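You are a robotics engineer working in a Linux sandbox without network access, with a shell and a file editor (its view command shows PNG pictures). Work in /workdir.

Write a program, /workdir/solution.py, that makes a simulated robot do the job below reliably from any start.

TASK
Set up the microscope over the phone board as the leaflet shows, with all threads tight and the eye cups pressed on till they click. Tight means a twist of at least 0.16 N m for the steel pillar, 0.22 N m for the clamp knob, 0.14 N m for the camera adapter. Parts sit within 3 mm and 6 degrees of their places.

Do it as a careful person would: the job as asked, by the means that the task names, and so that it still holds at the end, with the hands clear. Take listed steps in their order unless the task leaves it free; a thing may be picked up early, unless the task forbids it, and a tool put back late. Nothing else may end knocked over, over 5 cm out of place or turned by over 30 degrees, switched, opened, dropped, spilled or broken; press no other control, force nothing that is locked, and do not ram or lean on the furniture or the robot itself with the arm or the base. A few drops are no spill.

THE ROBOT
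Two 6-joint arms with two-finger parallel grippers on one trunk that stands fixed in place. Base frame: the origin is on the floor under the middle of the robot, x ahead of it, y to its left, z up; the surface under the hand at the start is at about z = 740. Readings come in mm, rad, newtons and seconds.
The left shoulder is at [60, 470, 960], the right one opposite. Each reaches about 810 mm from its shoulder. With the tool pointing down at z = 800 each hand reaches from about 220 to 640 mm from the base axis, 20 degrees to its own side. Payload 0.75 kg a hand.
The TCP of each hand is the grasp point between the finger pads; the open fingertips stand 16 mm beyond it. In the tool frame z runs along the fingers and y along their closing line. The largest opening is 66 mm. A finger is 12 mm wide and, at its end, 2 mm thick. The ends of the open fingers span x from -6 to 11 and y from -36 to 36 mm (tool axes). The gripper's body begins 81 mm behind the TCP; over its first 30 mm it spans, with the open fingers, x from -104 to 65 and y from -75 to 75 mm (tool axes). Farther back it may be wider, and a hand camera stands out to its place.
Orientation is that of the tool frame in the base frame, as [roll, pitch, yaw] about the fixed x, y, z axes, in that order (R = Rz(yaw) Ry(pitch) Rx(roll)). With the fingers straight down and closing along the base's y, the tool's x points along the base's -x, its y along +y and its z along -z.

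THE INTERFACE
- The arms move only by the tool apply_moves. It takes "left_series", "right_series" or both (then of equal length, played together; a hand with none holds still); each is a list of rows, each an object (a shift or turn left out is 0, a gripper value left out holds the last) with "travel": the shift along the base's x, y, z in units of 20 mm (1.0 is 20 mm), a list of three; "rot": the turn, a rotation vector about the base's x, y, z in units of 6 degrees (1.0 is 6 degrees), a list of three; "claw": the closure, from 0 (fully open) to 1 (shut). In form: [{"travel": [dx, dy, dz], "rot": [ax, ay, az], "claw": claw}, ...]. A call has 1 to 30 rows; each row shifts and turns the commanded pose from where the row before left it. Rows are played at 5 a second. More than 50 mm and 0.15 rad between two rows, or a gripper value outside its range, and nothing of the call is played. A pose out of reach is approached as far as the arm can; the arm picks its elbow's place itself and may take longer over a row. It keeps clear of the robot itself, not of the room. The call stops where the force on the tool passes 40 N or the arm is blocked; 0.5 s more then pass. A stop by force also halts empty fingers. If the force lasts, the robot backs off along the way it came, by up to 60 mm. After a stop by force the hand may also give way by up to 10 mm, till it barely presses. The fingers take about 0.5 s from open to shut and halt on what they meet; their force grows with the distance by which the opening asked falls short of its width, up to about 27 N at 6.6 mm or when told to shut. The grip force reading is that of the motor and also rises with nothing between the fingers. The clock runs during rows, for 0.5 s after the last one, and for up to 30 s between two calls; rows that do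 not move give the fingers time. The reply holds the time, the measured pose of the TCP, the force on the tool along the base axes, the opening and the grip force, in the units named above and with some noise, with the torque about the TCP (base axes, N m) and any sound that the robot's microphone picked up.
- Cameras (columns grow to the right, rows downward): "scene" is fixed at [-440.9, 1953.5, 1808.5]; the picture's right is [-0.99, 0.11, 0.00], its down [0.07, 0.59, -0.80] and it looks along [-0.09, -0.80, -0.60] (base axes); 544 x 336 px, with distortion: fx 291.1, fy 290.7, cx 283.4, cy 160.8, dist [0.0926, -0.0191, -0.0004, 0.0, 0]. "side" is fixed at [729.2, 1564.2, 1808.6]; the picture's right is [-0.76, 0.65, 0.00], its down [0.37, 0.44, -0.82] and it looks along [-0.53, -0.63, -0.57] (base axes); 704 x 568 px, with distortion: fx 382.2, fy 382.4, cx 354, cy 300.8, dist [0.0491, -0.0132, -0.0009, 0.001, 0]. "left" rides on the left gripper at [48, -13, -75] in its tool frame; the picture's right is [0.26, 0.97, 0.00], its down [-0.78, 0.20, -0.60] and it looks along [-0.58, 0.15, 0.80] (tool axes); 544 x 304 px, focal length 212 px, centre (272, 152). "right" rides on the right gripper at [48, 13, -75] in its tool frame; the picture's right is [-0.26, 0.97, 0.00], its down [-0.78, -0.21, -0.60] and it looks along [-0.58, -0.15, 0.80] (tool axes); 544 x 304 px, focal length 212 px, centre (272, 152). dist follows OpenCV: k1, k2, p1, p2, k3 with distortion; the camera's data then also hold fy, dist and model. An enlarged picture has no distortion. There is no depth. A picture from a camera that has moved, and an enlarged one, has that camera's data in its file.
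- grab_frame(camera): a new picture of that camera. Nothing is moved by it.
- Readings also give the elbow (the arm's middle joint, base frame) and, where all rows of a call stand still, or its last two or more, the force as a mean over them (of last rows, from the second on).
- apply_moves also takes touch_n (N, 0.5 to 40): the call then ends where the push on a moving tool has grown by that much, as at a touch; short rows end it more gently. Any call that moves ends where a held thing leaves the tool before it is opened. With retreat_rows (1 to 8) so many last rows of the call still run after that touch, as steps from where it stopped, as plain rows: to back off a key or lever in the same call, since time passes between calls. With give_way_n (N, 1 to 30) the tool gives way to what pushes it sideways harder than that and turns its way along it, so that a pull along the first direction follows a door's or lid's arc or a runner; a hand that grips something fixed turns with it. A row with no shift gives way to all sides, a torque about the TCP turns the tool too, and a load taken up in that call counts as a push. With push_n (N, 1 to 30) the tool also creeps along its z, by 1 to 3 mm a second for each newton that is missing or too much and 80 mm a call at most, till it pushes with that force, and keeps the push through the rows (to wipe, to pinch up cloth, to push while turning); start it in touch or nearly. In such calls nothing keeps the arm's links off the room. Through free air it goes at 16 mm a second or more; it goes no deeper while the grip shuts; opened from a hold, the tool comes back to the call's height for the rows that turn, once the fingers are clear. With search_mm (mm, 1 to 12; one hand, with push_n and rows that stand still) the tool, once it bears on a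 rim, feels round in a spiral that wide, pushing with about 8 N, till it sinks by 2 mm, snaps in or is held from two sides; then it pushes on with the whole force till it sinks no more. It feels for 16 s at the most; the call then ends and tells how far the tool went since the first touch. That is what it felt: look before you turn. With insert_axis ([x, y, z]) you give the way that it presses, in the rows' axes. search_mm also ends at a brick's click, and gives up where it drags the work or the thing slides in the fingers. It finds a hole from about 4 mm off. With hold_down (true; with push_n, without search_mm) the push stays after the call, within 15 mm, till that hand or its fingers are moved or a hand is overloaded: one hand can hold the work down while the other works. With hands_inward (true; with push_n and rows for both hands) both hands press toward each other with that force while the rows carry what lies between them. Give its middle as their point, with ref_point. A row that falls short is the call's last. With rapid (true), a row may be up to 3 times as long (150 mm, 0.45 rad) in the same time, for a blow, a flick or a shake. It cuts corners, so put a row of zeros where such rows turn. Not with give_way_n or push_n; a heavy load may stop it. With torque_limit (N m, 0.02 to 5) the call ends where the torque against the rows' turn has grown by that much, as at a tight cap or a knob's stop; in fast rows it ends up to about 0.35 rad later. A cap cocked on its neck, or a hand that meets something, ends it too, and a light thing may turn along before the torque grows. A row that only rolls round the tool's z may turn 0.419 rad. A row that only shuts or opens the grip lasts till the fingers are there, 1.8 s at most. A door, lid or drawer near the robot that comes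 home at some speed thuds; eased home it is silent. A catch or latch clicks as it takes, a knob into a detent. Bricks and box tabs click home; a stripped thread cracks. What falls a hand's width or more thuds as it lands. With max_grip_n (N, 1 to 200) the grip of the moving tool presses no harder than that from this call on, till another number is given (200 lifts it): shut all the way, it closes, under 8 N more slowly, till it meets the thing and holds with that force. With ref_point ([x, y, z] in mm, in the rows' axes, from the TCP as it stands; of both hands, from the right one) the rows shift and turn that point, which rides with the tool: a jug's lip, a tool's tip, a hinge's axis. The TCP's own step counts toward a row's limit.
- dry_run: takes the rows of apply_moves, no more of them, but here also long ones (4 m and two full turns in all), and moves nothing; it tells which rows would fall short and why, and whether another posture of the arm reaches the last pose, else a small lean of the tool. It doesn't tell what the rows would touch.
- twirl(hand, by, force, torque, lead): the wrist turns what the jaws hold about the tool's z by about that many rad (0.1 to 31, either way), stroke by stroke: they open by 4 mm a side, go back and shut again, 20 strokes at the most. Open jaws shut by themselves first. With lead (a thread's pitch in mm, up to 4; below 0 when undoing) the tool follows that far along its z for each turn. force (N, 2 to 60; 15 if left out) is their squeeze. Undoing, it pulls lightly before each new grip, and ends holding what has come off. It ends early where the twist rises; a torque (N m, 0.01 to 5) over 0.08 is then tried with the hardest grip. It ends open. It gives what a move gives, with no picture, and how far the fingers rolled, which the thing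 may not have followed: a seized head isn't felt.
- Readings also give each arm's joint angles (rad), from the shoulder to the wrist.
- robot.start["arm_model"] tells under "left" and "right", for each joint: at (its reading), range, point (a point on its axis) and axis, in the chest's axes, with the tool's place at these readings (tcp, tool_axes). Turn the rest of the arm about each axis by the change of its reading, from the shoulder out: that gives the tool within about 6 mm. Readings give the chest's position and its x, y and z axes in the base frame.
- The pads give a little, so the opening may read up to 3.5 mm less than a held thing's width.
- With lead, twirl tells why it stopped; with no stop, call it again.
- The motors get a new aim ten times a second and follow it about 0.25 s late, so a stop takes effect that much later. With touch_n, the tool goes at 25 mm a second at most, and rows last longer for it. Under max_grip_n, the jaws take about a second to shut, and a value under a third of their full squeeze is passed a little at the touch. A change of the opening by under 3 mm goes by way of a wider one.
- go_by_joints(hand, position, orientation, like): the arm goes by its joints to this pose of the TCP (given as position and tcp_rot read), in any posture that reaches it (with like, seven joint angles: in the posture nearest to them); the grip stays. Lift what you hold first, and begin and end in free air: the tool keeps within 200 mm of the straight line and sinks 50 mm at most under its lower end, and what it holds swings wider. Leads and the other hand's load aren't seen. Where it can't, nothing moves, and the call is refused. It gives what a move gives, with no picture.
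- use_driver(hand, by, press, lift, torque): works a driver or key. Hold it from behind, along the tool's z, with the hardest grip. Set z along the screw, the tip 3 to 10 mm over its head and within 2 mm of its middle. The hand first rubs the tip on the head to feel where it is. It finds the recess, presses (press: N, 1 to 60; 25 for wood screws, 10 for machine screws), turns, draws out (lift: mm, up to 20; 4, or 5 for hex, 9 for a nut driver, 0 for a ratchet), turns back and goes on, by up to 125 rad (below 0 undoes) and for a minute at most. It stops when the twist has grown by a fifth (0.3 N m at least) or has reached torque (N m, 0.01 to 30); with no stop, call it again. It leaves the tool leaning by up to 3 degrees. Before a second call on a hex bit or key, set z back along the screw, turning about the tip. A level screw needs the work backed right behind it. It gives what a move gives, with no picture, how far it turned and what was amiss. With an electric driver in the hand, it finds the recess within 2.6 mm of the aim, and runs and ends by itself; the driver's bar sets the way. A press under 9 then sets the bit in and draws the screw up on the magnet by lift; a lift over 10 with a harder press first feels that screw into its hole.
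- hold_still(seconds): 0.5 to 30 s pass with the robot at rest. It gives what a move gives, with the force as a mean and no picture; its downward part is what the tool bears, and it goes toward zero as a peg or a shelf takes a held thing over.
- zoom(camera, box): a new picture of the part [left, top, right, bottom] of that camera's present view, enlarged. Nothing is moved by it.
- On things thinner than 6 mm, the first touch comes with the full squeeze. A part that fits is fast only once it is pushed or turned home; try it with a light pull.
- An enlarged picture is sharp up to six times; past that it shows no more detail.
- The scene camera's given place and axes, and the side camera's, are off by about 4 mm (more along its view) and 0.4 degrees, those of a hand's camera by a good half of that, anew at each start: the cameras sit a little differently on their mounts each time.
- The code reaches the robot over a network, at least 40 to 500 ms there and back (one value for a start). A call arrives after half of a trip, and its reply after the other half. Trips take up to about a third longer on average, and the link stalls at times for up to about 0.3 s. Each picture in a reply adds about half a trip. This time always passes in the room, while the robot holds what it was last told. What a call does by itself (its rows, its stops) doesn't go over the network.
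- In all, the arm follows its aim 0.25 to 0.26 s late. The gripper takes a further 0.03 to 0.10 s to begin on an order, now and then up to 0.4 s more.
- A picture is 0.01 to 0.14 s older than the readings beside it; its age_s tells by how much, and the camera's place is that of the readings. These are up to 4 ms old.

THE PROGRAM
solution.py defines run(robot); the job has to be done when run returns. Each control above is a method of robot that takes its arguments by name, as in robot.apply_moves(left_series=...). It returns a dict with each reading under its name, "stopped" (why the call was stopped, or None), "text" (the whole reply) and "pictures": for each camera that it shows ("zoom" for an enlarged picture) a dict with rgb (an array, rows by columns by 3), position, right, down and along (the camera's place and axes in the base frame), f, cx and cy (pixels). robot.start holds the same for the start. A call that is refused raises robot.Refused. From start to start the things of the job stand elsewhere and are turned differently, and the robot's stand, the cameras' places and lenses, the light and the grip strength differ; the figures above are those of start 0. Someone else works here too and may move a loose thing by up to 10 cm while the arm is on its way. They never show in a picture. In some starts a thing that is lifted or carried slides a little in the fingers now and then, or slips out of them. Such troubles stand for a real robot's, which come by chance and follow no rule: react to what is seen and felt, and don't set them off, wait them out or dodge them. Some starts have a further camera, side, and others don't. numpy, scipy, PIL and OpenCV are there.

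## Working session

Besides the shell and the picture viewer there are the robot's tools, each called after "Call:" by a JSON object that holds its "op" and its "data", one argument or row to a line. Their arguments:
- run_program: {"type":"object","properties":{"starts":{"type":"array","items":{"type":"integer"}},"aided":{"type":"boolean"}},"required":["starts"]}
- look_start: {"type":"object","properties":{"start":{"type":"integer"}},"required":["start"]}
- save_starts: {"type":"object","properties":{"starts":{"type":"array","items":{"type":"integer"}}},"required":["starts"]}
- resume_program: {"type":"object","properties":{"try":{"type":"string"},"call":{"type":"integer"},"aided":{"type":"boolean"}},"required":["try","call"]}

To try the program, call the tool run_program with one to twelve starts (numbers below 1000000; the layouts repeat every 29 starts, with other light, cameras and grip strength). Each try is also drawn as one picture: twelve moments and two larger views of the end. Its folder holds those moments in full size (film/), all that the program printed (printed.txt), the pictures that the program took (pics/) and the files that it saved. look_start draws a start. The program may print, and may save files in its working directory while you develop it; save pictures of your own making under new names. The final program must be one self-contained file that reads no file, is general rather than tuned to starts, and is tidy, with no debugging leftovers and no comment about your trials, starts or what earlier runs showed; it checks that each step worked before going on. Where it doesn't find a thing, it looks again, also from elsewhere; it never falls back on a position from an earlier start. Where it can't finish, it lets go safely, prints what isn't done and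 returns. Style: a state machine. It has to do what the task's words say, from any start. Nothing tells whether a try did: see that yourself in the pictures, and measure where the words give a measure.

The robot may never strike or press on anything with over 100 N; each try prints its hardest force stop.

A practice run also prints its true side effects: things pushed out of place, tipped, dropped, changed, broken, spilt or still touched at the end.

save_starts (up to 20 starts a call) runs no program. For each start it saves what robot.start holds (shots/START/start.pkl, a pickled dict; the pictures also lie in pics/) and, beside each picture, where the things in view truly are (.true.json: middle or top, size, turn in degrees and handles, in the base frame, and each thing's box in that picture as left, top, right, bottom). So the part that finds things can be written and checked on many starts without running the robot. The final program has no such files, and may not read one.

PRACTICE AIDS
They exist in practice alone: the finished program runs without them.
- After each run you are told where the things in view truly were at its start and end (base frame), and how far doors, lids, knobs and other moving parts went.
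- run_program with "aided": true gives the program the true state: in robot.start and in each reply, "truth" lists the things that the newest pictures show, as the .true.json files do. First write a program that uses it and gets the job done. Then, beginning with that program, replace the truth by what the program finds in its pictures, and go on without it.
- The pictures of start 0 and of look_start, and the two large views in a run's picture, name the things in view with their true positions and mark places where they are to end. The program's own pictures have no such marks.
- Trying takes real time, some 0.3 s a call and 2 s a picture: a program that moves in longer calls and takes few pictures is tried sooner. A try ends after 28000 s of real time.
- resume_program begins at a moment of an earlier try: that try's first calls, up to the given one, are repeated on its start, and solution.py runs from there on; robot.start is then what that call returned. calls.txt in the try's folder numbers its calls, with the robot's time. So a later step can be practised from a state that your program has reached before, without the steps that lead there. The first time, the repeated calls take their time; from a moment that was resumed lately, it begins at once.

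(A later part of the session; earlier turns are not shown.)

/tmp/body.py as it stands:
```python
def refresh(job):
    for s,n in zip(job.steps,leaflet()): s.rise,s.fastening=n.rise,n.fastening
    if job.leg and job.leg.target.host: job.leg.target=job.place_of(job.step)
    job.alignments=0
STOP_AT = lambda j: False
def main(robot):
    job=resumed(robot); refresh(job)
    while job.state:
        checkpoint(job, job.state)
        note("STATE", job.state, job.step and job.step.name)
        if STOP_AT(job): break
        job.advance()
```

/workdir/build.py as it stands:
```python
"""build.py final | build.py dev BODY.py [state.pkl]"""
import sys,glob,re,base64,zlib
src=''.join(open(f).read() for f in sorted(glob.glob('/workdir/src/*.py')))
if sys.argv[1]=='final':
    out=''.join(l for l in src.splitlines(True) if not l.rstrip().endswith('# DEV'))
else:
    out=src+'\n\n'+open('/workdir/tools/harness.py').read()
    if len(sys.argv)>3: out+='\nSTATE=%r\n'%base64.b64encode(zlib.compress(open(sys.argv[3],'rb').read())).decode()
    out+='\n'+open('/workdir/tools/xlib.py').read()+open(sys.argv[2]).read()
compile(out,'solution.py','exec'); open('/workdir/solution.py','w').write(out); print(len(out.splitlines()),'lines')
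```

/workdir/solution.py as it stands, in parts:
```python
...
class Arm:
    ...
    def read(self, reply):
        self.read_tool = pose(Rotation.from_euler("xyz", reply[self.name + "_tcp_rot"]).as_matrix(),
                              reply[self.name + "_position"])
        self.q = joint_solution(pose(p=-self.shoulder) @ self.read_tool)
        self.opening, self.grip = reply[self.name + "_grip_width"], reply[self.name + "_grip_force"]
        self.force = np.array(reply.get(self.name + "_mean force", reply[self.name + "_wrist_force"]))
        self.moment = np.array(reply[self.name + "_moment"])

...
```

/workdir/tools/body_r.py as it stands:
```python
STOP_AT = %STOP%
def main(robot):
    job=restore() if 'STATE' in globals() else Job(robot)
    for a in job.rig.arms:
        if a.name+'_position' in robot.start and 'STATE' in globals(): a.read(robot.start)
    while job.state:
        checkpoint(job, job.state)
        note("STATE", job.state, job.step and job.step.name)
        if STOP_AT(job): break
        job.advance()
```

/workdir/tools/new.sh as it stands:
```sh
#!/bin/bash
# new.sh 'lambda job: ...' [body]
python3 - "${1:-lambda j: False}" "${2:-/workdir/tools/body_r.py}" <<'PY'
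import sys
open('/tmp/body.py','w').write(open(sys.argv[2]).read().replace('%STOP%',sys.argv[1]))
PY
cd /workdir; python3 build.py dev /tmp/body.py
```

```bash
cd /workdir; cat src/70_plan.py src/50_scene.py
```

```text
# --------------------------------------------------------------------------
# Planning: how to hold each part, and by which stops it gets to its place
# --------------------------------------------------------------------------

class Hold:
    """A way to hold a part: the tool's pose in the part's frame, and the width between the pads."""

    def __init__(self, point, bite, width, azimuth, tilt, dislike=0.0):
        pad = (3.6 + 3 * np.sign(tilt) * (bite < 3), 0, TIP - bite)
        self.T = shift(*point) @ turn_z(azimuth * DEG) @ turn_y((180 - tilt) * DEG) @ shift(*-np.array(pad))
        self.point, self.pad, self.width, self.tilt = np.array(point, float), shift(*pad), width, tilt
        self.opening = min(OPEN, width + 18, 1.8 * width)
        self.cost, self.firm = (tilt / (25 if bite < 3 else 70)) ** 2 + 0.6 * (tilt < 0) + dislike, not dislike


def holds(name, *ways):
    """Those of the given ways at which the hand fits round the part."""
    every = [Hold(point, bite, width, azimuth, tilt, *more) for point, bite, width, azimuths, tilts, *more in ways
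             for azimuth in azimuths for tilt in tilts]

    def fits(hold):
        finger = FINGER_BALLS + (0, hold.width / 2 + 0.6, 0, 0)
        balls = np.vstack([finger, finger * (1, -1, 1, 1), PALM_BALLS, (48, 0, -80, 28)])
        return (SHAPES[name].distance(apply(hold.T, balls[:, :3])) > balls[:, 3]).all()
    return [hold for hold in every if fits(hold)]


TILTS, STEEP = (-40, -25, -12, 0, 12, 22, 32, 42), (-35, -20, 0, 15, 25, 35, 45, 55)
HOLDS = {name: holds(name, *ways) for name, ways in {
    "stage mat": [((0, 0, 3), 1.5, 56, [90], TILTS)],
    "phone board": [((0, 0, 1.4), 1.2, 26, [90, 270], TILTS)],
    "spot lamp": [((0, 0, 38), 4, 13.8, [side + a for side in (90, 270) for a in (-60, -22, -12, 0, 12, 22, 60)],
                   (-90, -70, -55, -42, 35, 50, 70, 90))],
    "steel pillar": [((0, 0, 85), 10, 28, [0], (33, 39, 45, 52)), ((0, 0, 140), 6, 19.9, [0], (0, 30, 55, 63, 70), 2.0)],
    "red collar": [((0, 0, 12), 7, 36, [0], STEEP)],
    "focus arm": [((0, 0, 24), 9, 36, [-30, -15, 0, 15, 30, 150, 165, 180, 195, 210], TILTS)]
    + [((-37, y, 22), 7, 30, [90, 270], (-25, 22, 42), 6.0) for y in (27.5, -27.5)],
    "brass washer": [((0, 0, 2.2), 1.3, 32, [0], TILTS)],
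    "clamp knob": [((0, 0, 15.5), 5, 39.6, [0], STEEP)],
    "microscope head": [((14, 0, 80), 10, 55.2, [0, 180], TILTS), ((PORT_X, 0, 103.5), 4, 25.8, range(0, 360, 30), TILTS)],
    "camera adapter": [((0, 0, 19), 8, 30, [0], STEEP)],
    "blue camera": [((0, 0, 34), 8, 38, [0], STEEP)],
    "eyepiece": [((0, 0, 33), 7, 30, [0], STEEP)],
    "eye cup": [((0, 0, 12), 3.5, 36, [0], TILTS)],
}.items()}
GUIDES = holds("microscope head", ((14, 0, 80), 10, 55.2, [0, 180], TILTS),
               ((PORT_X, 0, 125), 8, 30, range(0, 360, 15), (60, 68, 76, 84), 2.0))
SPIN = 15 * DEG
BACK = 45.0


def symmetries(name):
    turns = np.arange(24) * SPIN if name in ROUND else [0, np.pi] if name == "stage mat" else [0]
    return np.array([turn_z(a) for a in turns])


class Place:
    """Where a part may rest: on the table, or on a host from which it comes free `rise` mm higher.
    A thread takes it at the height `catch`."""

    def __init__(self, seat, host=None, rise=0.0, catch=0.0, pitch=0.0, twist=0.0, click=False):
        self.seat, self.host, self.rise = seat, host, rise
        self.catch, self.pitch, self.twist, self.click = catch, pitch, twist, click

    @property
    def T(self):
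        return self.host.T @ self.seat if self.host else self.seat

    @property
    def shallow(self):
        return self.rise < 4

    def lifted(self, height):
        """The change of pose that draws a part off this place."""
        return pose(p=height * (self.T[:3, 2] if self.host else UP))


class Leg:
    """One carry. `pick` and `put` are the turns about its own axis at which the part is met."""

    def __init__(self, thing, arm, hold, source, pick, target, put):
        self.thing, self.arm, self.hold = thing, arm, hold
        self.source, self.pick, self.target, self.put = source, pick, target, put
        self.goal, self.tries, self.fast = target.T @ put, 0, not (target.twist or target.click)

    def tool(self, height, side=(0, 0)):
        """The tool's pose that has the held part so far off its goal."""
        return self.goal @ shift(*side, height) @ inv(self.arm.held.T)

    def foot(self, tool=None):
        """Where the held part is, seen from its goal."""
        return (inv(self.goal) @ (self.arm.tool() if tool is None else tool) @ self.arm.held.T)[:3, 3]

    def comply(self):
        """Moves the goal most of the way to where the place has pushed and tilted the part."""
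        level = shift(0, 0, self.foot()[2])
        miss = offset(self.goal @ level, self.arm.tool() @ self.arm.held.T)
        self.goal = self.goal @ level @ nudge(miss * (0.6, 0.6, 0, 0.3, 0.3, 0)) @ inv(level)


def swings(scene, arm, thing, hold, seat, catch):
    """From each of 72 turns round a thread's axis: how far the hand can swing clockwise, and how far back."""
    turns, free = np.array([turn_z(k * SPIN / 3) for k in range(72)]), np.ones(72, bool)
    for height in (0, catch):
        q = arm.solve(seat @ shift(0, 0, height) @ turns @ hold.T)
        free &= (leeway(q) > 0.12) & (abs(q - np.roll(q, 1, 0)).max(1) < 0.45)
        free &= scene.gaps(*arm.balls(q, hold.opening), scene.obstacles(thing)).min(0) > 2
    return [np.cumprod([np.roll(free, way * k) for k in range(1, 37)], axis=0).sum(0) * SPIN / 3 for way in (1, -1)]


class Planner:
    STOP = 5.0

    def __init__(self, rig, scene):
        self.arms, self.scene, self.failures = rig.arms, scene, []

    def awkwardness(self, arm, tools, opening, obstacles):
        """A cost for each row of tool poses; infinite where one is out of reach or in the way of something."""
        q = arm.solve(tools)
        free = leeway(q).min(1)
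        cost = np.where((free > 0.06) & (abs(np.diff(q, axis=1)).max((1, 2)) < 1.3), 4 * np.exp(-abs(free) / 0.13), np.inf)
        good = np.isfinite(cost)
        if good.any():
            gaps = self.scene.gaps(*arm.balls(q[good].reshape(-1, 6), opening), obstacles)
            gaps = gaps.reshape(len(gaps), good.sum(), -1).min(2)
            gaps[0] += 1.5 * (gaps[0] < 0)
            cost[good] += np.where(gaps > -2, 3 * np.exp(-np.maximum(gaps, 0) / 6) - 4 * np.minimum(gaps, 0), np.inf).sum(0)
        for failed, T in self.failures:
            cost += 6 * (failed is arm) * (abs(tools[:, 0] - T) * (1, 1, 1, 0.015) < 0.3).all((1, 2))
        return cost

    def costs(self, thing, place, obstacles=None):
        """The cost of meeting the part at a place, for each arm, hold and symmetry."""
        obstacles = obstacles or self.scene.obstacles(thing)
        options, turns = HOLDS[thing.name], symmetries(thing.name)
        tools = place.T @ turns @ np.array([hold.T for hold in options])[:, None]
        tools = np.stack([tools @ shift(0, 0, -BACK), tools, place.lifted(place.rise + 25) @ tools], 2)
        costs = np.zeros((len(self.arms),) + tools.shape[:2])
        for opening in {hold.opening for hold in options}:
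            same = np.array([hold.opening == opening for hold in options])
            for k, arm in enumerate(self.arms):
                cost = self.awkwardness(arm, tools[same].reshape(-1, 3, 4, 4), opening, obstacles)
                costs[k, same] = cost.reshape(-1, len(turns))
        return costs

    def ends(self, thing, target):
        """Like costs, but for building the part in: that takes a firm hold, and room to swing for a thread."""
        costs = self.costs(thing, target) + np.array([0, 2.0])[:, None, None]
        costs[:, [not hold.firm for hold in HOLDS[thing.name]]] = np.inf
        for k, h in zip(*np.nonzero(np.isfinite(costs.min(2)) & bool(target.twist))):
            swing = swings(self.scene, self.arms[k], thing, HOLDS[thing.name][h], target.T, target.catch)[0][::3]
            costs[k, h] += np.where(swing < 40 * DEG, np.inf, 12 / np.clip(swing, 0.1, 3) - 4)
        return costs

    def aside(self, leg, bare):
        """A leg that takes the held part to the handiest free spot on the table."""
        k, h = self.arms.index(leg.arm), [np.allclose(hold.T, leg.hold.T) for hold in HOLDS[leg.thing.name]].index(True)
        places = [place for place in self.stops(leg.thing, bare, [leg.arm], leg.thing.name in ROUND) if not place.host]
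        costs = np.array([self.costs(leg.thing, place)[k, h] for place in places])
        if not np.isfinite(costs).any():
            raise Trouble(f"there is nowhere to put the {leg.thing.name} down")
        stop, turn = np.unravel_index(costs.argmin(), costs.shape)
        return Leg(leg.thing, leg.arm, leg.hold, leg.source, leg.pick, places[stop], symmetries(leg.thing.name)[turn])

    def guide(self, head, target):
        """The handiest way to grip the mounted head and move it to its place."""
        def cost(way):
            arm, hold = way
            tools = np.array([[head.T @ hold.T @ shift(0, 0, -back) for back in (BACK, BACK / 2, 0)]])
            return self.awkwardness(arm, tools, hold.opening, self.scene.obstacles(head))[0] + hold.cost
        arm, hold = min(itertools.product(self.arms, GUIDES), key=cost)
        if not np.isfinite(cost((arm, hold))):
            raise Trouble("the head cannot be gripped")
        note("guide", arm.name, hold.width, hold.tilt, GUIDES.index(hold), cost((arm, hold)))  # DEV
        return Leg(head, arm, hold, Place(head.seat, head.host), EYE, target, EYE)

    def stops(self, thing, bare, arms, wide=False):
        """Places where the part may be put down on its way, in reach of the given arms; a `wide` choice
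        has more of them, and tighter ones."""
        count, least = (24, 10) if wide else (12 if thing.name in ROUND else 7, 16)
        rest = LYING[int(thing.T[2, 1] < 0)] if thing.name == "spot lamp" else EYE
        turns = [0] if thing.name in ROUND else range(0, 180 if thing.name == "stage mat" else 360, 30)
        rests = resting(thing.name, [rest], turns)
        reach = np.max([np.linalg.norm(bare - arm.shoulder, axis=1) for arm in arms], axis=0)
        bare, reach = bare[reach < 730], reach[reach < 730]
        patches, others = thing.shape.patches[::5, :3], self.scene.obstacles(thing)
        room = np.array([self.scene.gaps(bare[:, None] + apply(T, patches), 0.0, others)[1:].min(0, initial=Scene.FAR)
                         for T in rests])
        merit = np.minimum(room.max(0), 40) - 0.15 * abs(reach - 520) - 0.5 * np.maximum(280 - bare[:, 0], 0)
        merit[room.max(0) < least] = -np.inf
        places = []
        for _ in range(count):
            if merit.max(initial=-np.inf) > -np.inf:
                k = merit.argmax()
                merit[np.linalg.norm(bare - bare[k], axis=1) < 45] = -np.inf
                places += [Place(pose(p=bare[k]) @ T) for T in rests[room[:, k] >= least]]
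        if thing.name == "spot lamp":
            base = self.scene.base
            for y in (SOCKET_Y, -SOCKET_Y):
                seat = shift(STAGE_X, y, PLATE)
                if not any(t.host is base and t is not thing and norm(t.seat[:3, 3] - seat[:3, 3]) < 5
                           for t in self.scene.things):
                    places += [Place(seat @ turn_z(a * np.pi / 2), base, 16) for a in range(4)]
        return places

    def plan(self, thing, source, target, bare, direct=None, wide=False):
        """The cost and the first leg of the cheapest way from the source to the target.
        `direct` says whether the part must, or must not, get there in one carry."""
        own = np.array([hold.cost for hold in HOLDS[thing.name]]) + np.array([[0.0], [0.3]])
        at_source, at_target = self.costs(thing, source), self.ends(thing, target)
        picks, puts = at_source.min(2) + own, at_target.min(2) + own
        places, costs = [target], [at_target]
        roundabout = (picks + puts - own).min() > puts.min() + self.STOP + 2
        if np.isfinite(picks.min()) and not direct and (roundabout or direct is False):
            arms = [self.arms[ends.min(1).argmin()] for ends in (picks, puts)]
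            places += self.stops(thing, bare, arms, wide) + (self.stops(thing, bare, arms[1:]) if wide else [])
            costs += [self.costs(thing, place) + 2.0 * bool(place.host) for place in places[1:]]
        least = np.array([cost.min(2) for cost in costs]).reshape(len(places), -1)
        hops = np.array([(row + least + own.ravel()).min(1) for row in least]) + self.STOP
        onward = np.r_[0, np.full(len(places) - 1, np.inf)]
        for _ in range(3):
            onward = np.minimum(onward, (hops + onward).min(1))
        totals = picks.ravel() + least + onward[:, None]
        if direct is False:
            totals[0] = np.inf
        if totals.min() > 30 and not (direct or wide):
            return self.plan(thing, source, target, bare, direct, True)
        stop, way = np.unravel_index(totals.argmin(), totals.shape)
        k, h = np.unravel_index(way, own.shape)
        turns = symmetries(thing.name)
        leg = Leg(thing, self.arms[k], HOLDS[thing.name][h], source, turns[at_source[k, h].argmin()],
                  places[stop], turns[costs[stop][k, h].argmin()])
        leg.info = ("plan", thing.name, self.arms[k].name, "tilt", HOLDS[thing.name][h].tilt, "hold", h, "total", totals.min(), "pick", at_source[k, h].min(), "put", costs[stop][k, h].min(), "stop", stop, places[stop].T[:3, 3])  # DEV
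        return totals.min(), leg


# --------------------------------------------------------------------------
# The scene: what stands where, and ways through it
# --------------------------------------------------------------------------

class Thing(Body):
    """A part of the kit or another known thing. Once mounted, it has the pose `seat` on its `host`."""

    def __init__(self, name, T):
        super().__init__(SHAPES[name], T)
        self.name, self.host, self.seat = name, None, None
        self.turned, self.twists = 0.0, []

    def chain(self):
        return [self] + (self.host.chain() if self.host else [])


def block(low, high, T=EYE):
    """A space that the arms keep out of."""
    return Body(Shape(1e4).box(low, high, GREY).done(), T)


class Scene:
    FAR = 50.0

    def __init__(self):
        self.base, self.things, self.blocks = None, [], []
        self.trunk = block((-300, -560, 0), (180, 560, 832))
        for y in (470, -470):
            self.trunk.shape.lathe([(100, 832, 940, GREY)], shift(60, y, 0))
        self.random = np.random.default_rng(1)

    def named(self, name):
        return [thing for thing in self.things if thing.name == name]

    def mount(self, thing, host, seat):
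        thing.host, thing.seat = host, seat
        for each in sorted(self.things, key=lambda t: len(t.chain())):
            if each.host:
                each.T = each.host.T @ each.seat

    def stand(self):
        """The base and all that is mounted on it, hosts first."""
        return sorted((t for t in self.things if t.chain()[-1] is self.base), key=lambda t: len(t.chain()))

    def follow(self, thing, change):
        """Lets a part of the stand take as much of a small change as its seat allows."""
        slides = thing.name in ("base", "stage mat", "phone board", "brass washer")
        step = nudge(change * (slides, slides, 0, 0, 0, thing.name not in ROUND))
        thing.T = thing.T @ step
        self.mount(thing, thing.host, thing.host and thing.seat @ step)

    def slide(self, change, point, share):
        """Moves the base over the table by a share of what a change of pose does at a point."""
        moved = pose(p=point + share * (apply(change, point) - point) * (1, 1, 0))
        moved = moved @ turn_z(share * heading(change)) @ pose(p=-point)
        self.base.T = moved @ self.base.T
        self.mount(self.base, None, None)

    def obstacles(self, *without):
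        return [self.trunk] + self.blocks + [t for t in self.things if not any(t is w for w in without)]

    def gaps(self, middles, radii, bodies):
        """The least distance of each row of balls to the table and to each of the bodies."""
        radii = np.broadcast_to(radii, middles.shape[:-1])
        gaps = [(middles[..., 2] - radii).min(-1) - TABLE]
        low, high = middles.min((0, 1)) - radii.max() - self.FAR, middles.max((0, 1)) + radii.max() + self.FAR
        for body in bodies:
            if norm(body.middle - np.clip(body.middle, low, high)) < body.shape.size:
                near = ((middles - body.middle) ** 2).sum(-1) < (body.shape.size + radii + self.FAR) ** 2
                gap = np.full(radii.shape, self.FAR)
                gap[near] = body.shape.distance(apply(inv(body.T), middles[near])) - radii[near]
                gaps.append(gap.min(-1))
        return np.minimum(gaps, self.FAR)

    def room(self, arm, postures, opening=None):
        """For each posture, the free space round the arm and what it holds."""
        load = arm.held and arm.held.balls()
        middles, radii = arm.balls(np.atleast_2d(postures), arm.opening if opening is None else opening, load)
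        return self.gaps(middles, radii, self.obstacles(arm.held and arm.held.thing)).min(0)

    def route(self, arm, target, opening=None, margin=22.0):
        """Corners of a free way in joint space from where the arm is to the target."""
        start, opening = arm.goal, max(arm.opening, opening or 0)
        ends = np.array([start, target])
        tight = self.room(arm, ends, opening) - 1.5

        def length(a, b):
            return np.linalg.norm((a - b) * LEVERS, axis=-1)

        def free(a, b):
            way = np.linspace(a, b, int(length(a, b) / 12) + 2)
            need = np.minimum((tight + 0.12 * length(way[:, None], ends)).min(1), margin)
            return all((self.room(arm, way[part], opening) > need[part]).all()
                       for part in (slice(2, None, 6), slice(None)) if len(way[part]))

        def near(q, reach):
            steps = self.random.normal(size=(14, 6)) * (0.4, 0.4, 0.5, 0.5, 0.5, 0.5) + (0, -0.7, 0, 0, 0, 0)
            return [v for v in np.clip(q + reach * steps, LOWEST + 0.1, HIGHEST - 0.1) if free(q, v)]

        if free(start, target):
            return [target]
        firsts, lasts, tried = [start], [target], {(0, 0)}
        for reach in (0.15, 0.3, 0.5, 0.8, 0.3, 1.1):
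            firsts, lasts = firsts + near(start, reach), lasts + near(target, reach)
            pairs = sorted(set(itertools.product(range(len(firsts)), range(len(lasts)))) - tried,
                           key=lambda p: (length(start, firsts[p[0]]) + length(firsts[p[0]], lasts[p[1]])
                                          + length(lasts[p[1]], target)))
            for i, j in pairs[::max(1, len(pairs) // 40)]:
                tried.add((i, j))
                if free(firsts[i], lasts[j]):
                    return [firsts[i]] * (i > 0) + [lasts[j]] * (j > 0) + [target]
        raise Trouble(f"there is no free way for the {arm.name} arm")

    def go(self, arm, target, opening=None):
        """Takes the arm to a posture, once the other one is out of the way."""
        for other in arm.rig.arms:
            if other is not arm:
                self.park(other)
        arm.parked = False
        arm.travel(self.route(arm, target, opening), opening=opening)
        arm.sync()

    def park(self, arm):
        if not arm.parked:
            arm.travel(self.route(arm, arm.home))
            arm.sync()
            arm.parked = True

    def viewpoints(self, arm, point, near, far, opening, slant=50 * DEG, above=8 * DEG, margin=22.0):
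        """Free postures from which the hand's camera has the point a little above its picture's middle."""
        count, draw = 4000, self.random.uniform
        angles = np.c_[draw(-np.pi, np.pi, count), np.pi - slant * np.sqrt(draw(0, 1, count)), draw(-np.pi, np.pi, count)]
        cameras = np.tile(EYE, (count, 1, 1))
        cameras[:, :3, :3] = Rotation.from_euler("ZYZ", angles).as_matrix()
        cameras[:, :3, 3] = point - cameras[:, :3, 2] * draw(near, far, (count, 1))
        postures = arm.solve(cameras @ turn_x(-above) @ inv(arm.mount()))
        postures = postures[(leeway(postures) > 0.2) & (abs(postures[:, 3]) < 1.9) & (postures[:, 4] < 1.7)][:400]
        return postures[self.room(arm, postures, opening) > margin] if len(postures) else postures
```

```bash
cd /workdir; cat src/40_arm.py src/25_parts.py
```

```text
# --------------------------------------------------------------------------
# One arm: kinematics, the errors of its readings, and joint-level moves
# --------------------------------------------------------------------------

UPPER_ARM, FOREARM, HAND = np.array([59.55, 0, 300.0]), 300.0, 199.74
LOWEST = np.array([-3.0, -1.7, 0.48, -2.95, 0.14, -2.98])
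HIGHEST = np.array([3.0, 1.235, 2.75, 2.95, 1.95, 2.98])
FRICTION = np.array([4.7, 12.5, 6.0, 2.0, 2.5, 1.7]) / 1000
SOFTNESS = np.array([20.0, 3.3, 3.3, 18.0, 15.0, 60.0]) / 1000
JOINT_AXES = (2, 1, 1, 2, 1, 2)
LINKS = np.array([EYE, EYE, pose(p=UPPER_ARM), shift(0, 0, FOREARM), EYE, EYE, shift(0, 0, HAND)])
LEVERS = np.array([600.0, 600.0, 450.0, 150.0, 220.0, 90.0])
CAMERA, FRAME = np.array([47.7, -12.6, -75.0]), np.array([544.0, 304.0])


class Trouble(Exception):
    """A step did not go as planned; it may be tried again."""


class Blocked(Trouble):
    """A move was stopped on its way."""


def link_frames(q):
    """Frames of the six joints and of the tool, seen from the shoulder (q may hold many postures)."""
    steps = np.tile(LINKS, q.shape[:-1] + (1, 1, 1))
    cos, sin = np.cos(q), np.sin(q)
    for k, axis in enumerate(JOINT_AXES):
        i, j = (axis + 1) % 3, (axis + 2) % 3
        steps[..., k, i, i] = steps[..., k, j, j] = cos[..., k]
        steps[..., k, j, i], steps[..., k, i, j] = sin[..., k], -sin[..., k]
    return list(itertools.accumulate((steps[..., k, :, :] for k in range(7)), np.matmul))


def jacobian(q):
    frames = link_frames(q)
    axes = np.array([T[:3, k] for T, k in zip(frames, JOINT_AXES)])
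    levers = frames[6][:3, 3] - np.array([T[:3, 3] for T in frames[:6]])
    return np.vstack([np.cross(axes, levers).T, axes.T])


def joint_solution(T):
    """Joints for one or many tool poses seen from the shoulder, with the wrist bent forward."""
    wrist = T[..., :3, 3] - HAND * T[..., :3, 2]
    x, y, z = wrist[..., 0], wrist[..., 1], wrist[..., 2]
    upper, lean = norm(UPPER_ARM), np.arctan2(UPPER_ARM[0], UPPER_ARM[2])
    elbow = np.arccos(np.clip((x * x + y * y + z * z - upper ** 2 - FOREARM ** 2) / (2 * upper * FOREARM), -1, 1))
    q = np.zeros(T.shape[:-2] + (6,))
    q[..., 0], q[..., 2] = np.arctan2(y, x), elbow + lean
    q[..., 1] = (np.arctan2(np.hypot(x, y), z) - lean
                 - np.arctan2(FOREARM * np.sin(elbow), upper + FOREARM * np.cos(elbow)))
    M = np.swapaxes(link_frames(q)[2][..., :3, :3], -1, -2) @ T[..., :3, :3]
    q[..., 3] = np.arctan2(M[..., 1, 2], M[..., 0, 2])
    q[..., 4] = np.arccos(np.clip(M[..., 2, 2], -1, 1))
    q[..., 5] = np.arctan2(M[..., 2, 1], -M[..., 2, 0])
    return q


def leeway(q):
    """How far each posture is from the nearest joint limit or singular pose, in rad."""
    return (np.minimum(q - LOWEST, HIGHEST - q) * (1, 3, 1, 1, 1, 1)).min(-1)


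def sag(q):
    """How far the arm's own weight turns each joint beyond its aim."""
    upper = np.sin(q[1] + 0.196)
    fore, hand = np.sin(q[1] + q[2]), link_frames(q)[6][:3, 2] @ (np.cos(q[0]), np.sin(q[0]), 0)
    elbow = 0.0098 * fore + 0.0012 * hand
    return np.array([0, 0.017 * upper + elbow, elbow, 0, 0.002 * hand, 0])


class Arm:
    def __init__(self, rig, name, side):
        self.rig, self.name = rig, name
        self.shoulder = np.array([60.0, 470.0 * side, 960.0])
        self.signs = np.array([-side, 1, 1, -side, 1, -side])
        self.errors = np.zeros(15)
        self.read(rig.robot.start)
        first = rig.robot.start["pictures"][name]
        self.given_mount = pose((inv(self.read_tool) @ camera_pose(first))[:3, :3], CAMERA * (1, side, 1))
        self.given_shift = (camera_pose(first) - self.read_tool @ self.given_mount)[:3, 3]
        self.tint = Picture(first, camera_pose(first), finger_bodies(inv(self.mount()), self.opening)).table_tint()
        self.aim = self.goal = self.q
        self.trim = np.zeros(6)
        self.claw, self.held, self.parked = OPEN, None, False
        self.home = self.solve(shift(300, 430 * side, 1080) @ turn_y(np.pi))

    def read(self, reply):
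        self.read_tool = pose(Rotation.from_euler("xyz", reply[self.name + "_tcp_rot"]).as_matrix(),
                              reply[self.name + "_position"])
        self.q = joint_solution(pose(p=-self.shoulder) @ self.read_tool)
        self.opening, self.grip = reply[self.name + "_grip_width"], reply[self.name + "_grip_force"]
        self.force = np.array(reply.get(self.name + "_mean force", reply[self.name + "_wrist_force"]))
        self.moment = np.array(reply[self.name + "_moment"])

    def tool(self, q=None, errors=None):
        """The tool's true pose at these joint readings."""
        errors = self.errors if errors is None else errors
        return pose(p=self.shoulder + errors[6:9]) @ link_frames((self.q if q is None else q) + errors[:6])[6]

    def mount(self, errors=None):
        return self.given_mount @ nudge((self.errors if errors is None else errors)[9:])

    def solve(self, T):
        """Joint readings at which the tool is truly at T."""
        return wrap(joint_solution(pose(p=-self.shoulder - self.errors[6:9]) @ T) - self.errors[:6])

    def balls(self, postures, opening, load=None):
        """For each posture, balls (x, y, z, radius) that fill the hand, its load and the forearm."""
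        frames = link_frames(postures + self.errors[:6])
        finger = FINGER_BALLS + (0, opening / 2, 0, 0)
        hand = [finger, finger * (1, -1, 1, 1), PALM_BALLS, np.r_[apply(self.given_mount, (0, 0, -10)), 21]]
        hand = np.vstack(hand + ([] if load is None else [load]))
        groups = [(frames[6], hand), (frames[2], FOREARM_BALLS)]
        middles = [b[:, :3] @ np.swapaxes(T[:, :3, :3], 1, 2) + T[:, None, :3, 3] for T, b in groups]
        radii = np.r_[hand[:, 3], FOREARM_BALLS[:, 3]]
        return np.concatenate(middles, 1) + self.shoulder + self.errors[6:9], radii

    def camera(self, q=None):
        return self.tool(q) @ self.mount()

    def line(self, A, B, step=8.0):
        """Joints along the straight way from A to B, or None where there is no such way."""
        change = offset(A, B)
        count = int(max(norm(change[:3]) / step, norm(change[3:]) / 0.05)) + 2
        path = self.solve(np.array([between(A, B, t) for t in np.linspace(0, 1, count)]))
        return path if leeway(path).min() > -0.06 and abs(np.diff(path, axis=0)).max() < 0.5 else None

    @staticmethod
    def timed(path, speed):
        """One posture for each row along the path, easing in and out (speed in mm/s)."""
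        dense = np.vstack([path[0]] + [np.linspace(a, b, int(abs(b - a).max() / 0.04) + 2)[1:]
                                       for a, b in zip(path, path[1:])])
        tools = link_frames(dense)[6]
        turns = Rotation.from_matrix(tools[1:, :3, :3] @ np.swapaxes(tools[:-1, :3, :3], 1, 2)).magnitude()
        rows = np.max([np.linalg.norm(np.diff(tools[:, :3, 3], axis=0), axis=1) / min(speed / 5, 38),
                       turns / min(speed / 500, 0.115), abs(np.diff(dense, axis=0)).max(1) / 0.2], axis=0) + 1e-9
        marks = np.r_[0, np.cumsum(rows)]
        count = int(marks[-1] + 1) + (2 if marks[-1] > 1.5 else 0)
        pace = np.minimum(np.minimum(np.arange(count) + 1, count - np.arange(count)) * 0.34, 1)
        times = np.cumsum(pace) / pace.sum() * marks[-1]
        return list(np.array([np.interp(times, marks, column) for column in dense.T]).T)

    def give(self, q, force, at):
        """How far a force (N, base axes) at a point of the tool frame turns each joint."""
        lever = link_frames(q)[6][:3, :3] @ at
        return SOFTNESS * (jacobian(q).T @ np.r_[force, np.cross(lever, force)]) / 1000

    def follow(self, postures, opening=None, push=None, **options):
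        """Plays one posture a row. Each joint is aimed off by its sag and, while it has to move, by its
        friction; `push` is a force that the held part is to press with."""
        self.claw = self.claw if opening is None else opening
        load = (0, 0, 0), (0, 0, 0)
        if self.held:
            load = -self.held.weight * UP, apply(self.held.T, self.held.thing.shape.middle)
        rest, friction = self.q, FRICTION * (1 + 0.055 * norm(load[0]))
        for first in range(0, len(postures), 30):
            rows, before = [], link_frames(self.aim)[6]
            for q in postures[first:first + 30]:
                way = np.sign(q - rest) * (abs(q - rest) * LEVERS > 0.4)
                rest, self.goal, pressing = np.where(way, q, rest), q, 0
                if push is not None:
                    pressing = self.give(q, push, self.held.T[:3, 3])
                    way = np.where(abs(pressing) > FRICTION / 4, np.sign(pressing), way)
                self.aim = rest - sag(q) - self.give(q, *load) + friction * way + pressing + self.trim
                after = link_frames(self.aim)[6]
                rows.append({"travel": ((after - before)[:3, 3] / 20).tolist(),
                             "rot": (rotvec(after[:3, :3] @ before[:3, :3].T) / (6 * DEG)).tolist(),
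                             "claw": float(np.clip(1 - self.claw / OPEN, 0, 1))})
                before = after
            reply = self.rig.call("apply_moves", **{self.name + "_series": rows}, **options)
            log_move(self, way, load, push, len(rows))  # DEV
            if reply["stopped"] or any("reach" in key for key in reply):
                self.goal, self.aim = self.q, self.q - sag(self.q) - self.give(self.q, *load)
                raise Blocked(f"the {self.name} arm was stopped: {reply['stopped']}")

    def fingers(self, *openings):
        """Works the fingers while the arm stays where it is."""
        for opening in openings:
            self.follow([self.q], opening)

    def travel(self, corners, speed=190.0, **options):
        corners, self.trim = [self.goal] + list(corners), np.zeros(6)
        self.follow([q for pair in zip(corners, corners[1:]) for q in self.timed(pair, speed)], **options)

    def slide(self, T, speed=60.0, **options):
        path = self.line(self.tool(self.goal), T)
        if path is None:
            raise Trouble(f"the {self.name} arm cannot go straight on")
        self.follow(self.timed(path, speed), **options)

    def settle(self, miss, limit, tries=4):
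        """Aims at the goal again, in free air, till miss(tool) is under the limit."""
        for _ in range(tries):
            if miss(self.tool()) < limit:
                break
            self.correct(0.25)
            self.follow([self.goal])

    def correct(self, share):
        self.trim = np.clip(self.trim + share * (self.goal - self.q), -0.008, 0.008)

    def sync(self):
        """Rows are relative, so the robot's command drifts off the aim; its own joint move brings it back."""
        T = pose(p=self.shoulder) @ link_frames(self.aim)[6]
        with contextlib.suppress(Trouble):
            self.rig.call("go_by_joints", hand=self.name, position=T[:3, 3].tolist(),
                          orientation=Rotation.from_matrix(T[:3, :3]).as_euler("xyz").tolist(),
                          like=np.insert(self.aim * self.signs, 2, 0).tolist())
        log_move(self, None, None, None, 0)  # DEV

    def snap(self, points=None, box=None):
        """A picture of this hand's camera, enlarged round the given points or to a box of pixels."""
        if points is not None:
            local = apply(inv(self.camera()), points)
            pixels = self.rig.lens * local[:, :2] / np.maximum(local[:, 2:], 10) + FRAME / 2
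            low, high = np.clip(pixels.min(0), 0, FRAME), np.clip(pixels.max(0), 0, FRAME)
            half = FRAME / 2 * np.clip(((high - low) / FRAME).max(), 0.2, 1)
            middle = np.clip((low + high) / 2, half, FRAME - half)
            box = np.r_[middle - half, middle + half].tolist()
        if box is None:
            data = self.rig.call("grab_frame", camera=self.name)["pictures"][self.name]
        else:
            data = self.rig.call("zoom", camera=self.name, box=box)["pictures"]["zoom"]
        q = joint_solution(pose(p=-self.shoulder - self.given_shift) @ camera_pose(data) @ inv(self.given_mount))
        picture = Picture(data, self.camera(q), finger_bodies(inv(self.mount()), self.opening), self.tint)
        picture.q, picture.tool = q, self.tool(q)
        return picture


def camera_pose(data):
    u, _, v = np.linalg.svd(np.array([data["right"], data["down"], data["along"]], float).T)
    return pose(u @ v, data["position"])


class Rig:
    """The robot with its two arms and its latest readings."""

    def __init__(self, robot):
        self.robot, self.lens, self.clicks = robot, robot.start["pictures"]["right"]["f"], 0
        self.right, self.left = Arm(self, "right", -1), Arm(self, "left", 1)
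        self.arms = [self.right, self.left]

    def blank(self, T, blockers, rows=304):
        """A picture without content, for telling what a hand's camera would show."""
        return Picture({"rgb": np.zeros((rows, 544, 3), np.uint8), "f": self.lens, "cx": 272, "cy": 152}, T, blockers)

    def call(self, tool, **arguments):
        try:
            reply = getattr(self.robot, tool)(**arguments)
        except self.robot.Refused as reason:
            raise Trouble(f"{tool} was refused: {reason}") from None
        for arm in self.arms:
            if arm.name + "_position" in reply:
                arm.read(reply)
        self.clicks += "snap" in reply["text"] or "click" in reply["text"]
        return reply


# --------------------------------------------------------------------------
# The kit. Each part's frame is at the foot of its axis, turned as the
# leaflet shows it built in, with the operator toward -x.
# --------------------------------------------------------------------------

PLATE, STAGE_X, STUD_X, SOCKET_Y = 18.0, -15.0, 75.0, 66.0
RING_X, PORT_X = -90.0, 12.4
TUBES = [shift(-42.6, y, 119.4) @ turn_y(-35 * DEG) for y in (31.2, -31.2)]
LAMP_HEAD = shift(0, 0, 69.3) @ turn_y(125 * DEG)


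def add_rims(shape, frame, x, y, width, height, length, colour, weight):
    for side in (frame, frame @ turn_z(np.pi)):
        shape.box((-x - width, y, 0), (x + width, y + width, height), colour, side, weight=weight, foot=1)
        for edge in (-x - width, x):
            shape.box((edge, y - length, 0), (edge + width, y, height), colour, side, weight=weight, foot=1,
                      hidden=(1,))


def add_socket(shape, frame, outer, inner, height, colour):
    shape.box((-outer, -outer, 0), (outer, outer, height), colour, frame, foot=1)
    shape.solids.pop()
    for side in range(4):
        T = frame @ turn_z(side * np.pi / 2)
        shape.hull(list(itertools.product((inner, outer), (-outer, outer), (0, height))), colour, T)


def base_shape():
    s = Shape(2.0).box((-107.5, -85, 0), (107.5, 85, PLATE), WHITE, corner=14, fillet=2, foot=0.2)
    add_rims(s, shift(STAGE_X, 0, PLATE), 28.7, 44.8, 3.0, 3.0, 22.6, BLACK, 0.6)
    for y in (SOCKET_Y, -SOCKET_Y):
        add_socket(s, shift(STAGE_X, y, PLATE), 9.1, 5.2, 16.0, BLACK)
    return s.lathe([(5, PLATE, PLATE + 11.7, METAL, 0, 1), (3.9, PLATE + 11.7, PLATE + 14.2, METAL)], shift(STUD_X, 0, 0), weight=0.5)


def mat_shape():
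    s = Shape().box((-28, -44, 0), (28, 44, 8), CYAN, corner=3.8, fillet=0.6, foot=0.6)
    add_rims(s, shift(0, 0, 8), 13.6, 29.6, 2.0, 1.2, 13, CYAN, 0.15)
    return s


def board_shape():
    s = Shape(1.2).box((-13, -29, 0), (13, 29, 3.2), GREEN, corner=1.5, foot=0.8)
    s.box((-11, 3.1, 3.2), (11, 25.3, 4.6), METAL, foot=1)
    return s.box((-6, -14, 3.2), (6, -2, 4.2), BLACK, weight=0.6)


def lamp_shape():
    s = Shape(1.0).box((-5, -5, 0), (5, 5, 19.3), METAL, fillet=0.2, foot=1)
    s.lathe([(6.9, 19.3, 67, BLACK)], foot=1).lathe([(10, -8.7, 17.4, BLACK, 4.5, 0.5)], LAMP_HEAD, foot=1)
    return s.mark(LAMP_HEAD, 8.5, 17.4, WHITE)


def arm_shape():
    s = Shape().lathe([(18, 0, 40, WHITE)], bore=10.2).lathe([(33.1, 0, 18, WHITE)], shift(RING_X, 0, 0), bore=25.1)
    s.box((-56, -16, 0), (-13, 16, 38), WHITE, fillet=2, weight=0.6)
    s.box((-64, -12, 0), (-55, 12, 17.9), WHITE, weight=0)
    for side in (1, -1):
        s.lathe([(15, 20, 34.7, BLACK, 1, 1)], shift(-37, 0, 20) @ turn_x(side * np.pi / 2), foot=1)
    return s


def head_shape():
    s = Shape().lathe([(24.8, 0, 44, BLACK, 2, 0), (29, 44, 52, WHITE)])
    s.hull([(x, side * y, z) for side in (1, -1) for x, y, z in (
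        (26.5, 24, 55), (26.5, 24, 92.4), (-10, 24, 92.4), (-10, 24, 55), (-19.6, 14, 55), (-19.6, 14, 92.4))],
        WHITE, fillet=3.6, weight=0.3)
    s.lathe([(12.9, 96, 110, BLACK), (5, 110, 115.7, METAL), (3.9, 115.7, 118.2, METAL)], shift(PORT_X, 0, 0))
    for tube in TUBES:
        s.lathe([(16, -59.5, -23.8, WHITE, 2, 0), (14.45, -23.8, 0, BLACK)], tube, bore=11.8, floor=-23)
    return s


def holder_shape():
    s = Shape(2.0).box((-20, -50, 0), (20, 50, 4), GREY, fillet=0.5)
    for y in (30, -30):
        add_socket(s, shift(0, y, 4), 9, 5.4, 14, GREY)
    return s


def leaflet_shape():
    return Shape(6.0).box((0, -210, 0), (4, 210, 297), WHITE, turn_y(27.5 * DEG), foot=1)


SHAPES = {name: shape.done() for name, shape in {
    "base": base_shape(),
    "stage mat": mat_shape(),
    "phone board": board_shape(),
    "spot lamp": lamp_shape(),
    "steel pillar": Shape().lathe([(20, 0, 8, METAL), (14, 8, 95.3, METAL), (9.95, 95.3, 159.3, METAL, 0, 1.3),
                                   (3.9, 159.3, 170.3, METAL), (3.1, 170.3, 173, METAL)]),
    "red collar": Shape(1.2).lathe([(18, 0, 25, RED)], bore=10.3),
    "focus arm": arm_shape(),
    "brass washer": Shape(1.2).lathe([(16, 0, 5, YELLOW)], bore=4.7),
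    "clamp knob": Shape(1.2).lathe([(9.8, 0, 10.2, BLACK), (19.8, 10.2, 22, BLACK, 1.3, 1.3)]),
    "microscope head": head_shape(),
    "camera adapter": Shape(1.2).lathe([(15, 0, 34, METAL)], bore=11.8, floor=14),
    "blue camera": Shape(1.2).lathe([(11.6, 0, 19, METAL, 2.5), (19, 19, 54, BLUE, 2, 2)]).mark(EYE, 14, 54, BLACK),
    "eyepiece": Shape(1.2).lathe([(11.6, 0, 21.5, METAL, 2.7), (15, 21.5, 35.7, BLACK, 1), (15, 35.7, 37.9, WHITE),
                                  (15, 37.9, 44, BLACK, 0, 0.5), (12.9, 44, 50, BLACK, 0, 1)]).mark(EYE, 9, 50, BLUE),
    "eye cup": Shape(1.2).lathe([(16.55, 0, 9, BLACK), (18, 9, 16, BLACK)], bore=13.25),
    "board rest": Shape(2.0).box((-30, -40, 0), (30, 40, 5.2), WHITE, corner=6, fillet=0.7).box(
        (-7, -20, 5.2), (7, 20, 12), BLACK, weight=0.5),
    "lamp holder": holder_shape(),
    "leaflet": leaflet_shape(),
}.items()}
PLAY = {"stage mat": spread(0.5, 0.2, 0.2, 0.8), "phone board": spread(0.8, 0.3, 0.3, 1.5),
        "spot lamp": spread(0.3, 0.3, 1, 1.5), "focus arm": spread(0.25, 0.3, 0.35, 1.5),
        "brass washer": spread(0.9, 0.3, 0.4, 0.01), "microscope head": spread(0.3, 0.4, 0.4, 2)}
SWIVELS = ("focus arm", "microscope head")
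WEIGHTS = {"steel pillar": 7.5, "focus arm": 2.0, "microscope head": 4.0, "blue camera": 0.8}


# --------------------------------------------------------------------------
# The gripper, in the tool frame
# --------------------------------------------------------------------------

OPEN, TIP = 66.0, 16.0
FINGER_SECTIONS = [(TIP, -1.3, 8.6, 0, 1.3), (-16, -12.3, 14.9, 2.8, 15.9), (-42, -21, 21, 5.1, 24),
                   (-48, -21, 29, 6, 23), (-58, -21, 29.5, 7, 23), (-81, -21, 22, 8, 21)]


def finger_shape(side):
    """The +y or -y finger when shut, from its cross-sections (z, x from, x to, y from, y to).
    Only the three edges of its end that a camera sees against the table are kept."""
    s = Shape(1.0)
    for sections, weight in ((FINGER_SECTIONS[:2], 1), (FINGER_SECTIONS[1:3], 0), (FINGER_SECTIONS[2:], 0)):
        s.hull([(x, side * y, z) for z, *spans in sections for x in spans[:2] for y in spans[2:]], BLACK, weight=weight)
    edges = s.done().edges
    x, y, z = ((edges[:, 6:9] + edges[:, 9:12]) * (1, side, 1)).T
    s.edges = edges[(edges[:, 2] > -15.5) & (((y < -0.5) & ((z > 0.7) | (x < -0.5))) | ((y > 0.5) & (x > 0.5)))]
    return s


FINGERS = {side: finger_shape(side) for side in (1, -1)}


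def finger_bodies(tool, opening):
    return [Body(shape, tool @ shift(0, side * opening / 2, 0), margin=1.0) for side, shape in FINGERS.items()]


def finger_balls():
    """Balls (x, y, z, radius) that fill the +y finger when shut."""
    balls, sections = [], np.array(FINGER_SECTIONS[::-1])
    for z in (14.8, 11.5, 7, 1, -6, -14, -24, -36, -50, -68):
        low, high, inner, outer = (np.interp(z, sections[:, 0], column) for column in sections.T[1:])
        radius = (outer - inner) / 2 + 0.2
        count = max(2, int((high - low) / (2 * radius + 2) + 0.8))
        balls += [(x, inner + radius, z, radius) for x in np.linspace(low + 0.8 * radius, high - 0.8 * radius, count)]
    return np.array(balls)


FINGER_BALLS = finger_balls()
PALM_BALLS = np.array([(x, y, -96, 21) for x in (-10, 12) for y in np.linspace(-60, 60, 7)]
                      + [(0, 0, -125, 33), (0, 0, -160, 37), (-45, 0, -135, 25), (-80, 0, -122, 33)], float)
FOREARM_BALLS = np.array([(0, 0, z, 45) for z in np.linspace(0, 300, 7)])
```

```bash
cd /workdir; tools/new.sh 'lambda j: False'; python3 -m pyflakes solution.py 2>/dev/null | head -20; python3 -c "import ast;ast.parse(open('solution.py').read())"; cat tools/xlib.py | head -40
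```

```text
2771 lines
def resumed(robot):
    job=restore()
    for a in job.rig.arms:
        if a.name+'_position' in robot.start: a.read(robot.start)
    return job
def side_look(job,point,tag,dist=130,el=12,arm=None,r=25):
    arm=job.rig.left; sc=job.scene
    if getattr(job,'watching',None)!=tag:
        Q=np.vstack([sc.viewpoints(arm,point,dist,dist+120,OPEN,88*DEG,0*DEG,15) for _ in range(6)])
        o=job.rig.right; mid,rad=o.balls(o.q[None],o.opening); 
        def ok(q):
            m,r=arm.balls(q[None],OPEN); return (np.linalg.norm(m[0][:,None]-mid[0],axis=2)-r[:,None]-rad).min()>50
        Q=[q for q in Q if ok(q)]
        q=min(Q,key=lambda q:abs(arm.camera(q)[2,2]+np.sin(el*DEG))*500+norm(arm.camera(q)[:3,3]-point))
        arm.parked=False; arm.travel(sc.route(arm,q,OPEN),opening=OPEN); job.watching=tag
    return arm.snap(point+np.array(list(itertools.product((-r,r),repeat=3))))
D6=np.r_[1,1,1,57.3,57.3,57.3]
def truth(name): return [(t['centre'],t['yaw'],t['tilt'],t['foot_top_z']) for t in Dev.robot.truth if t['name']==name]
```

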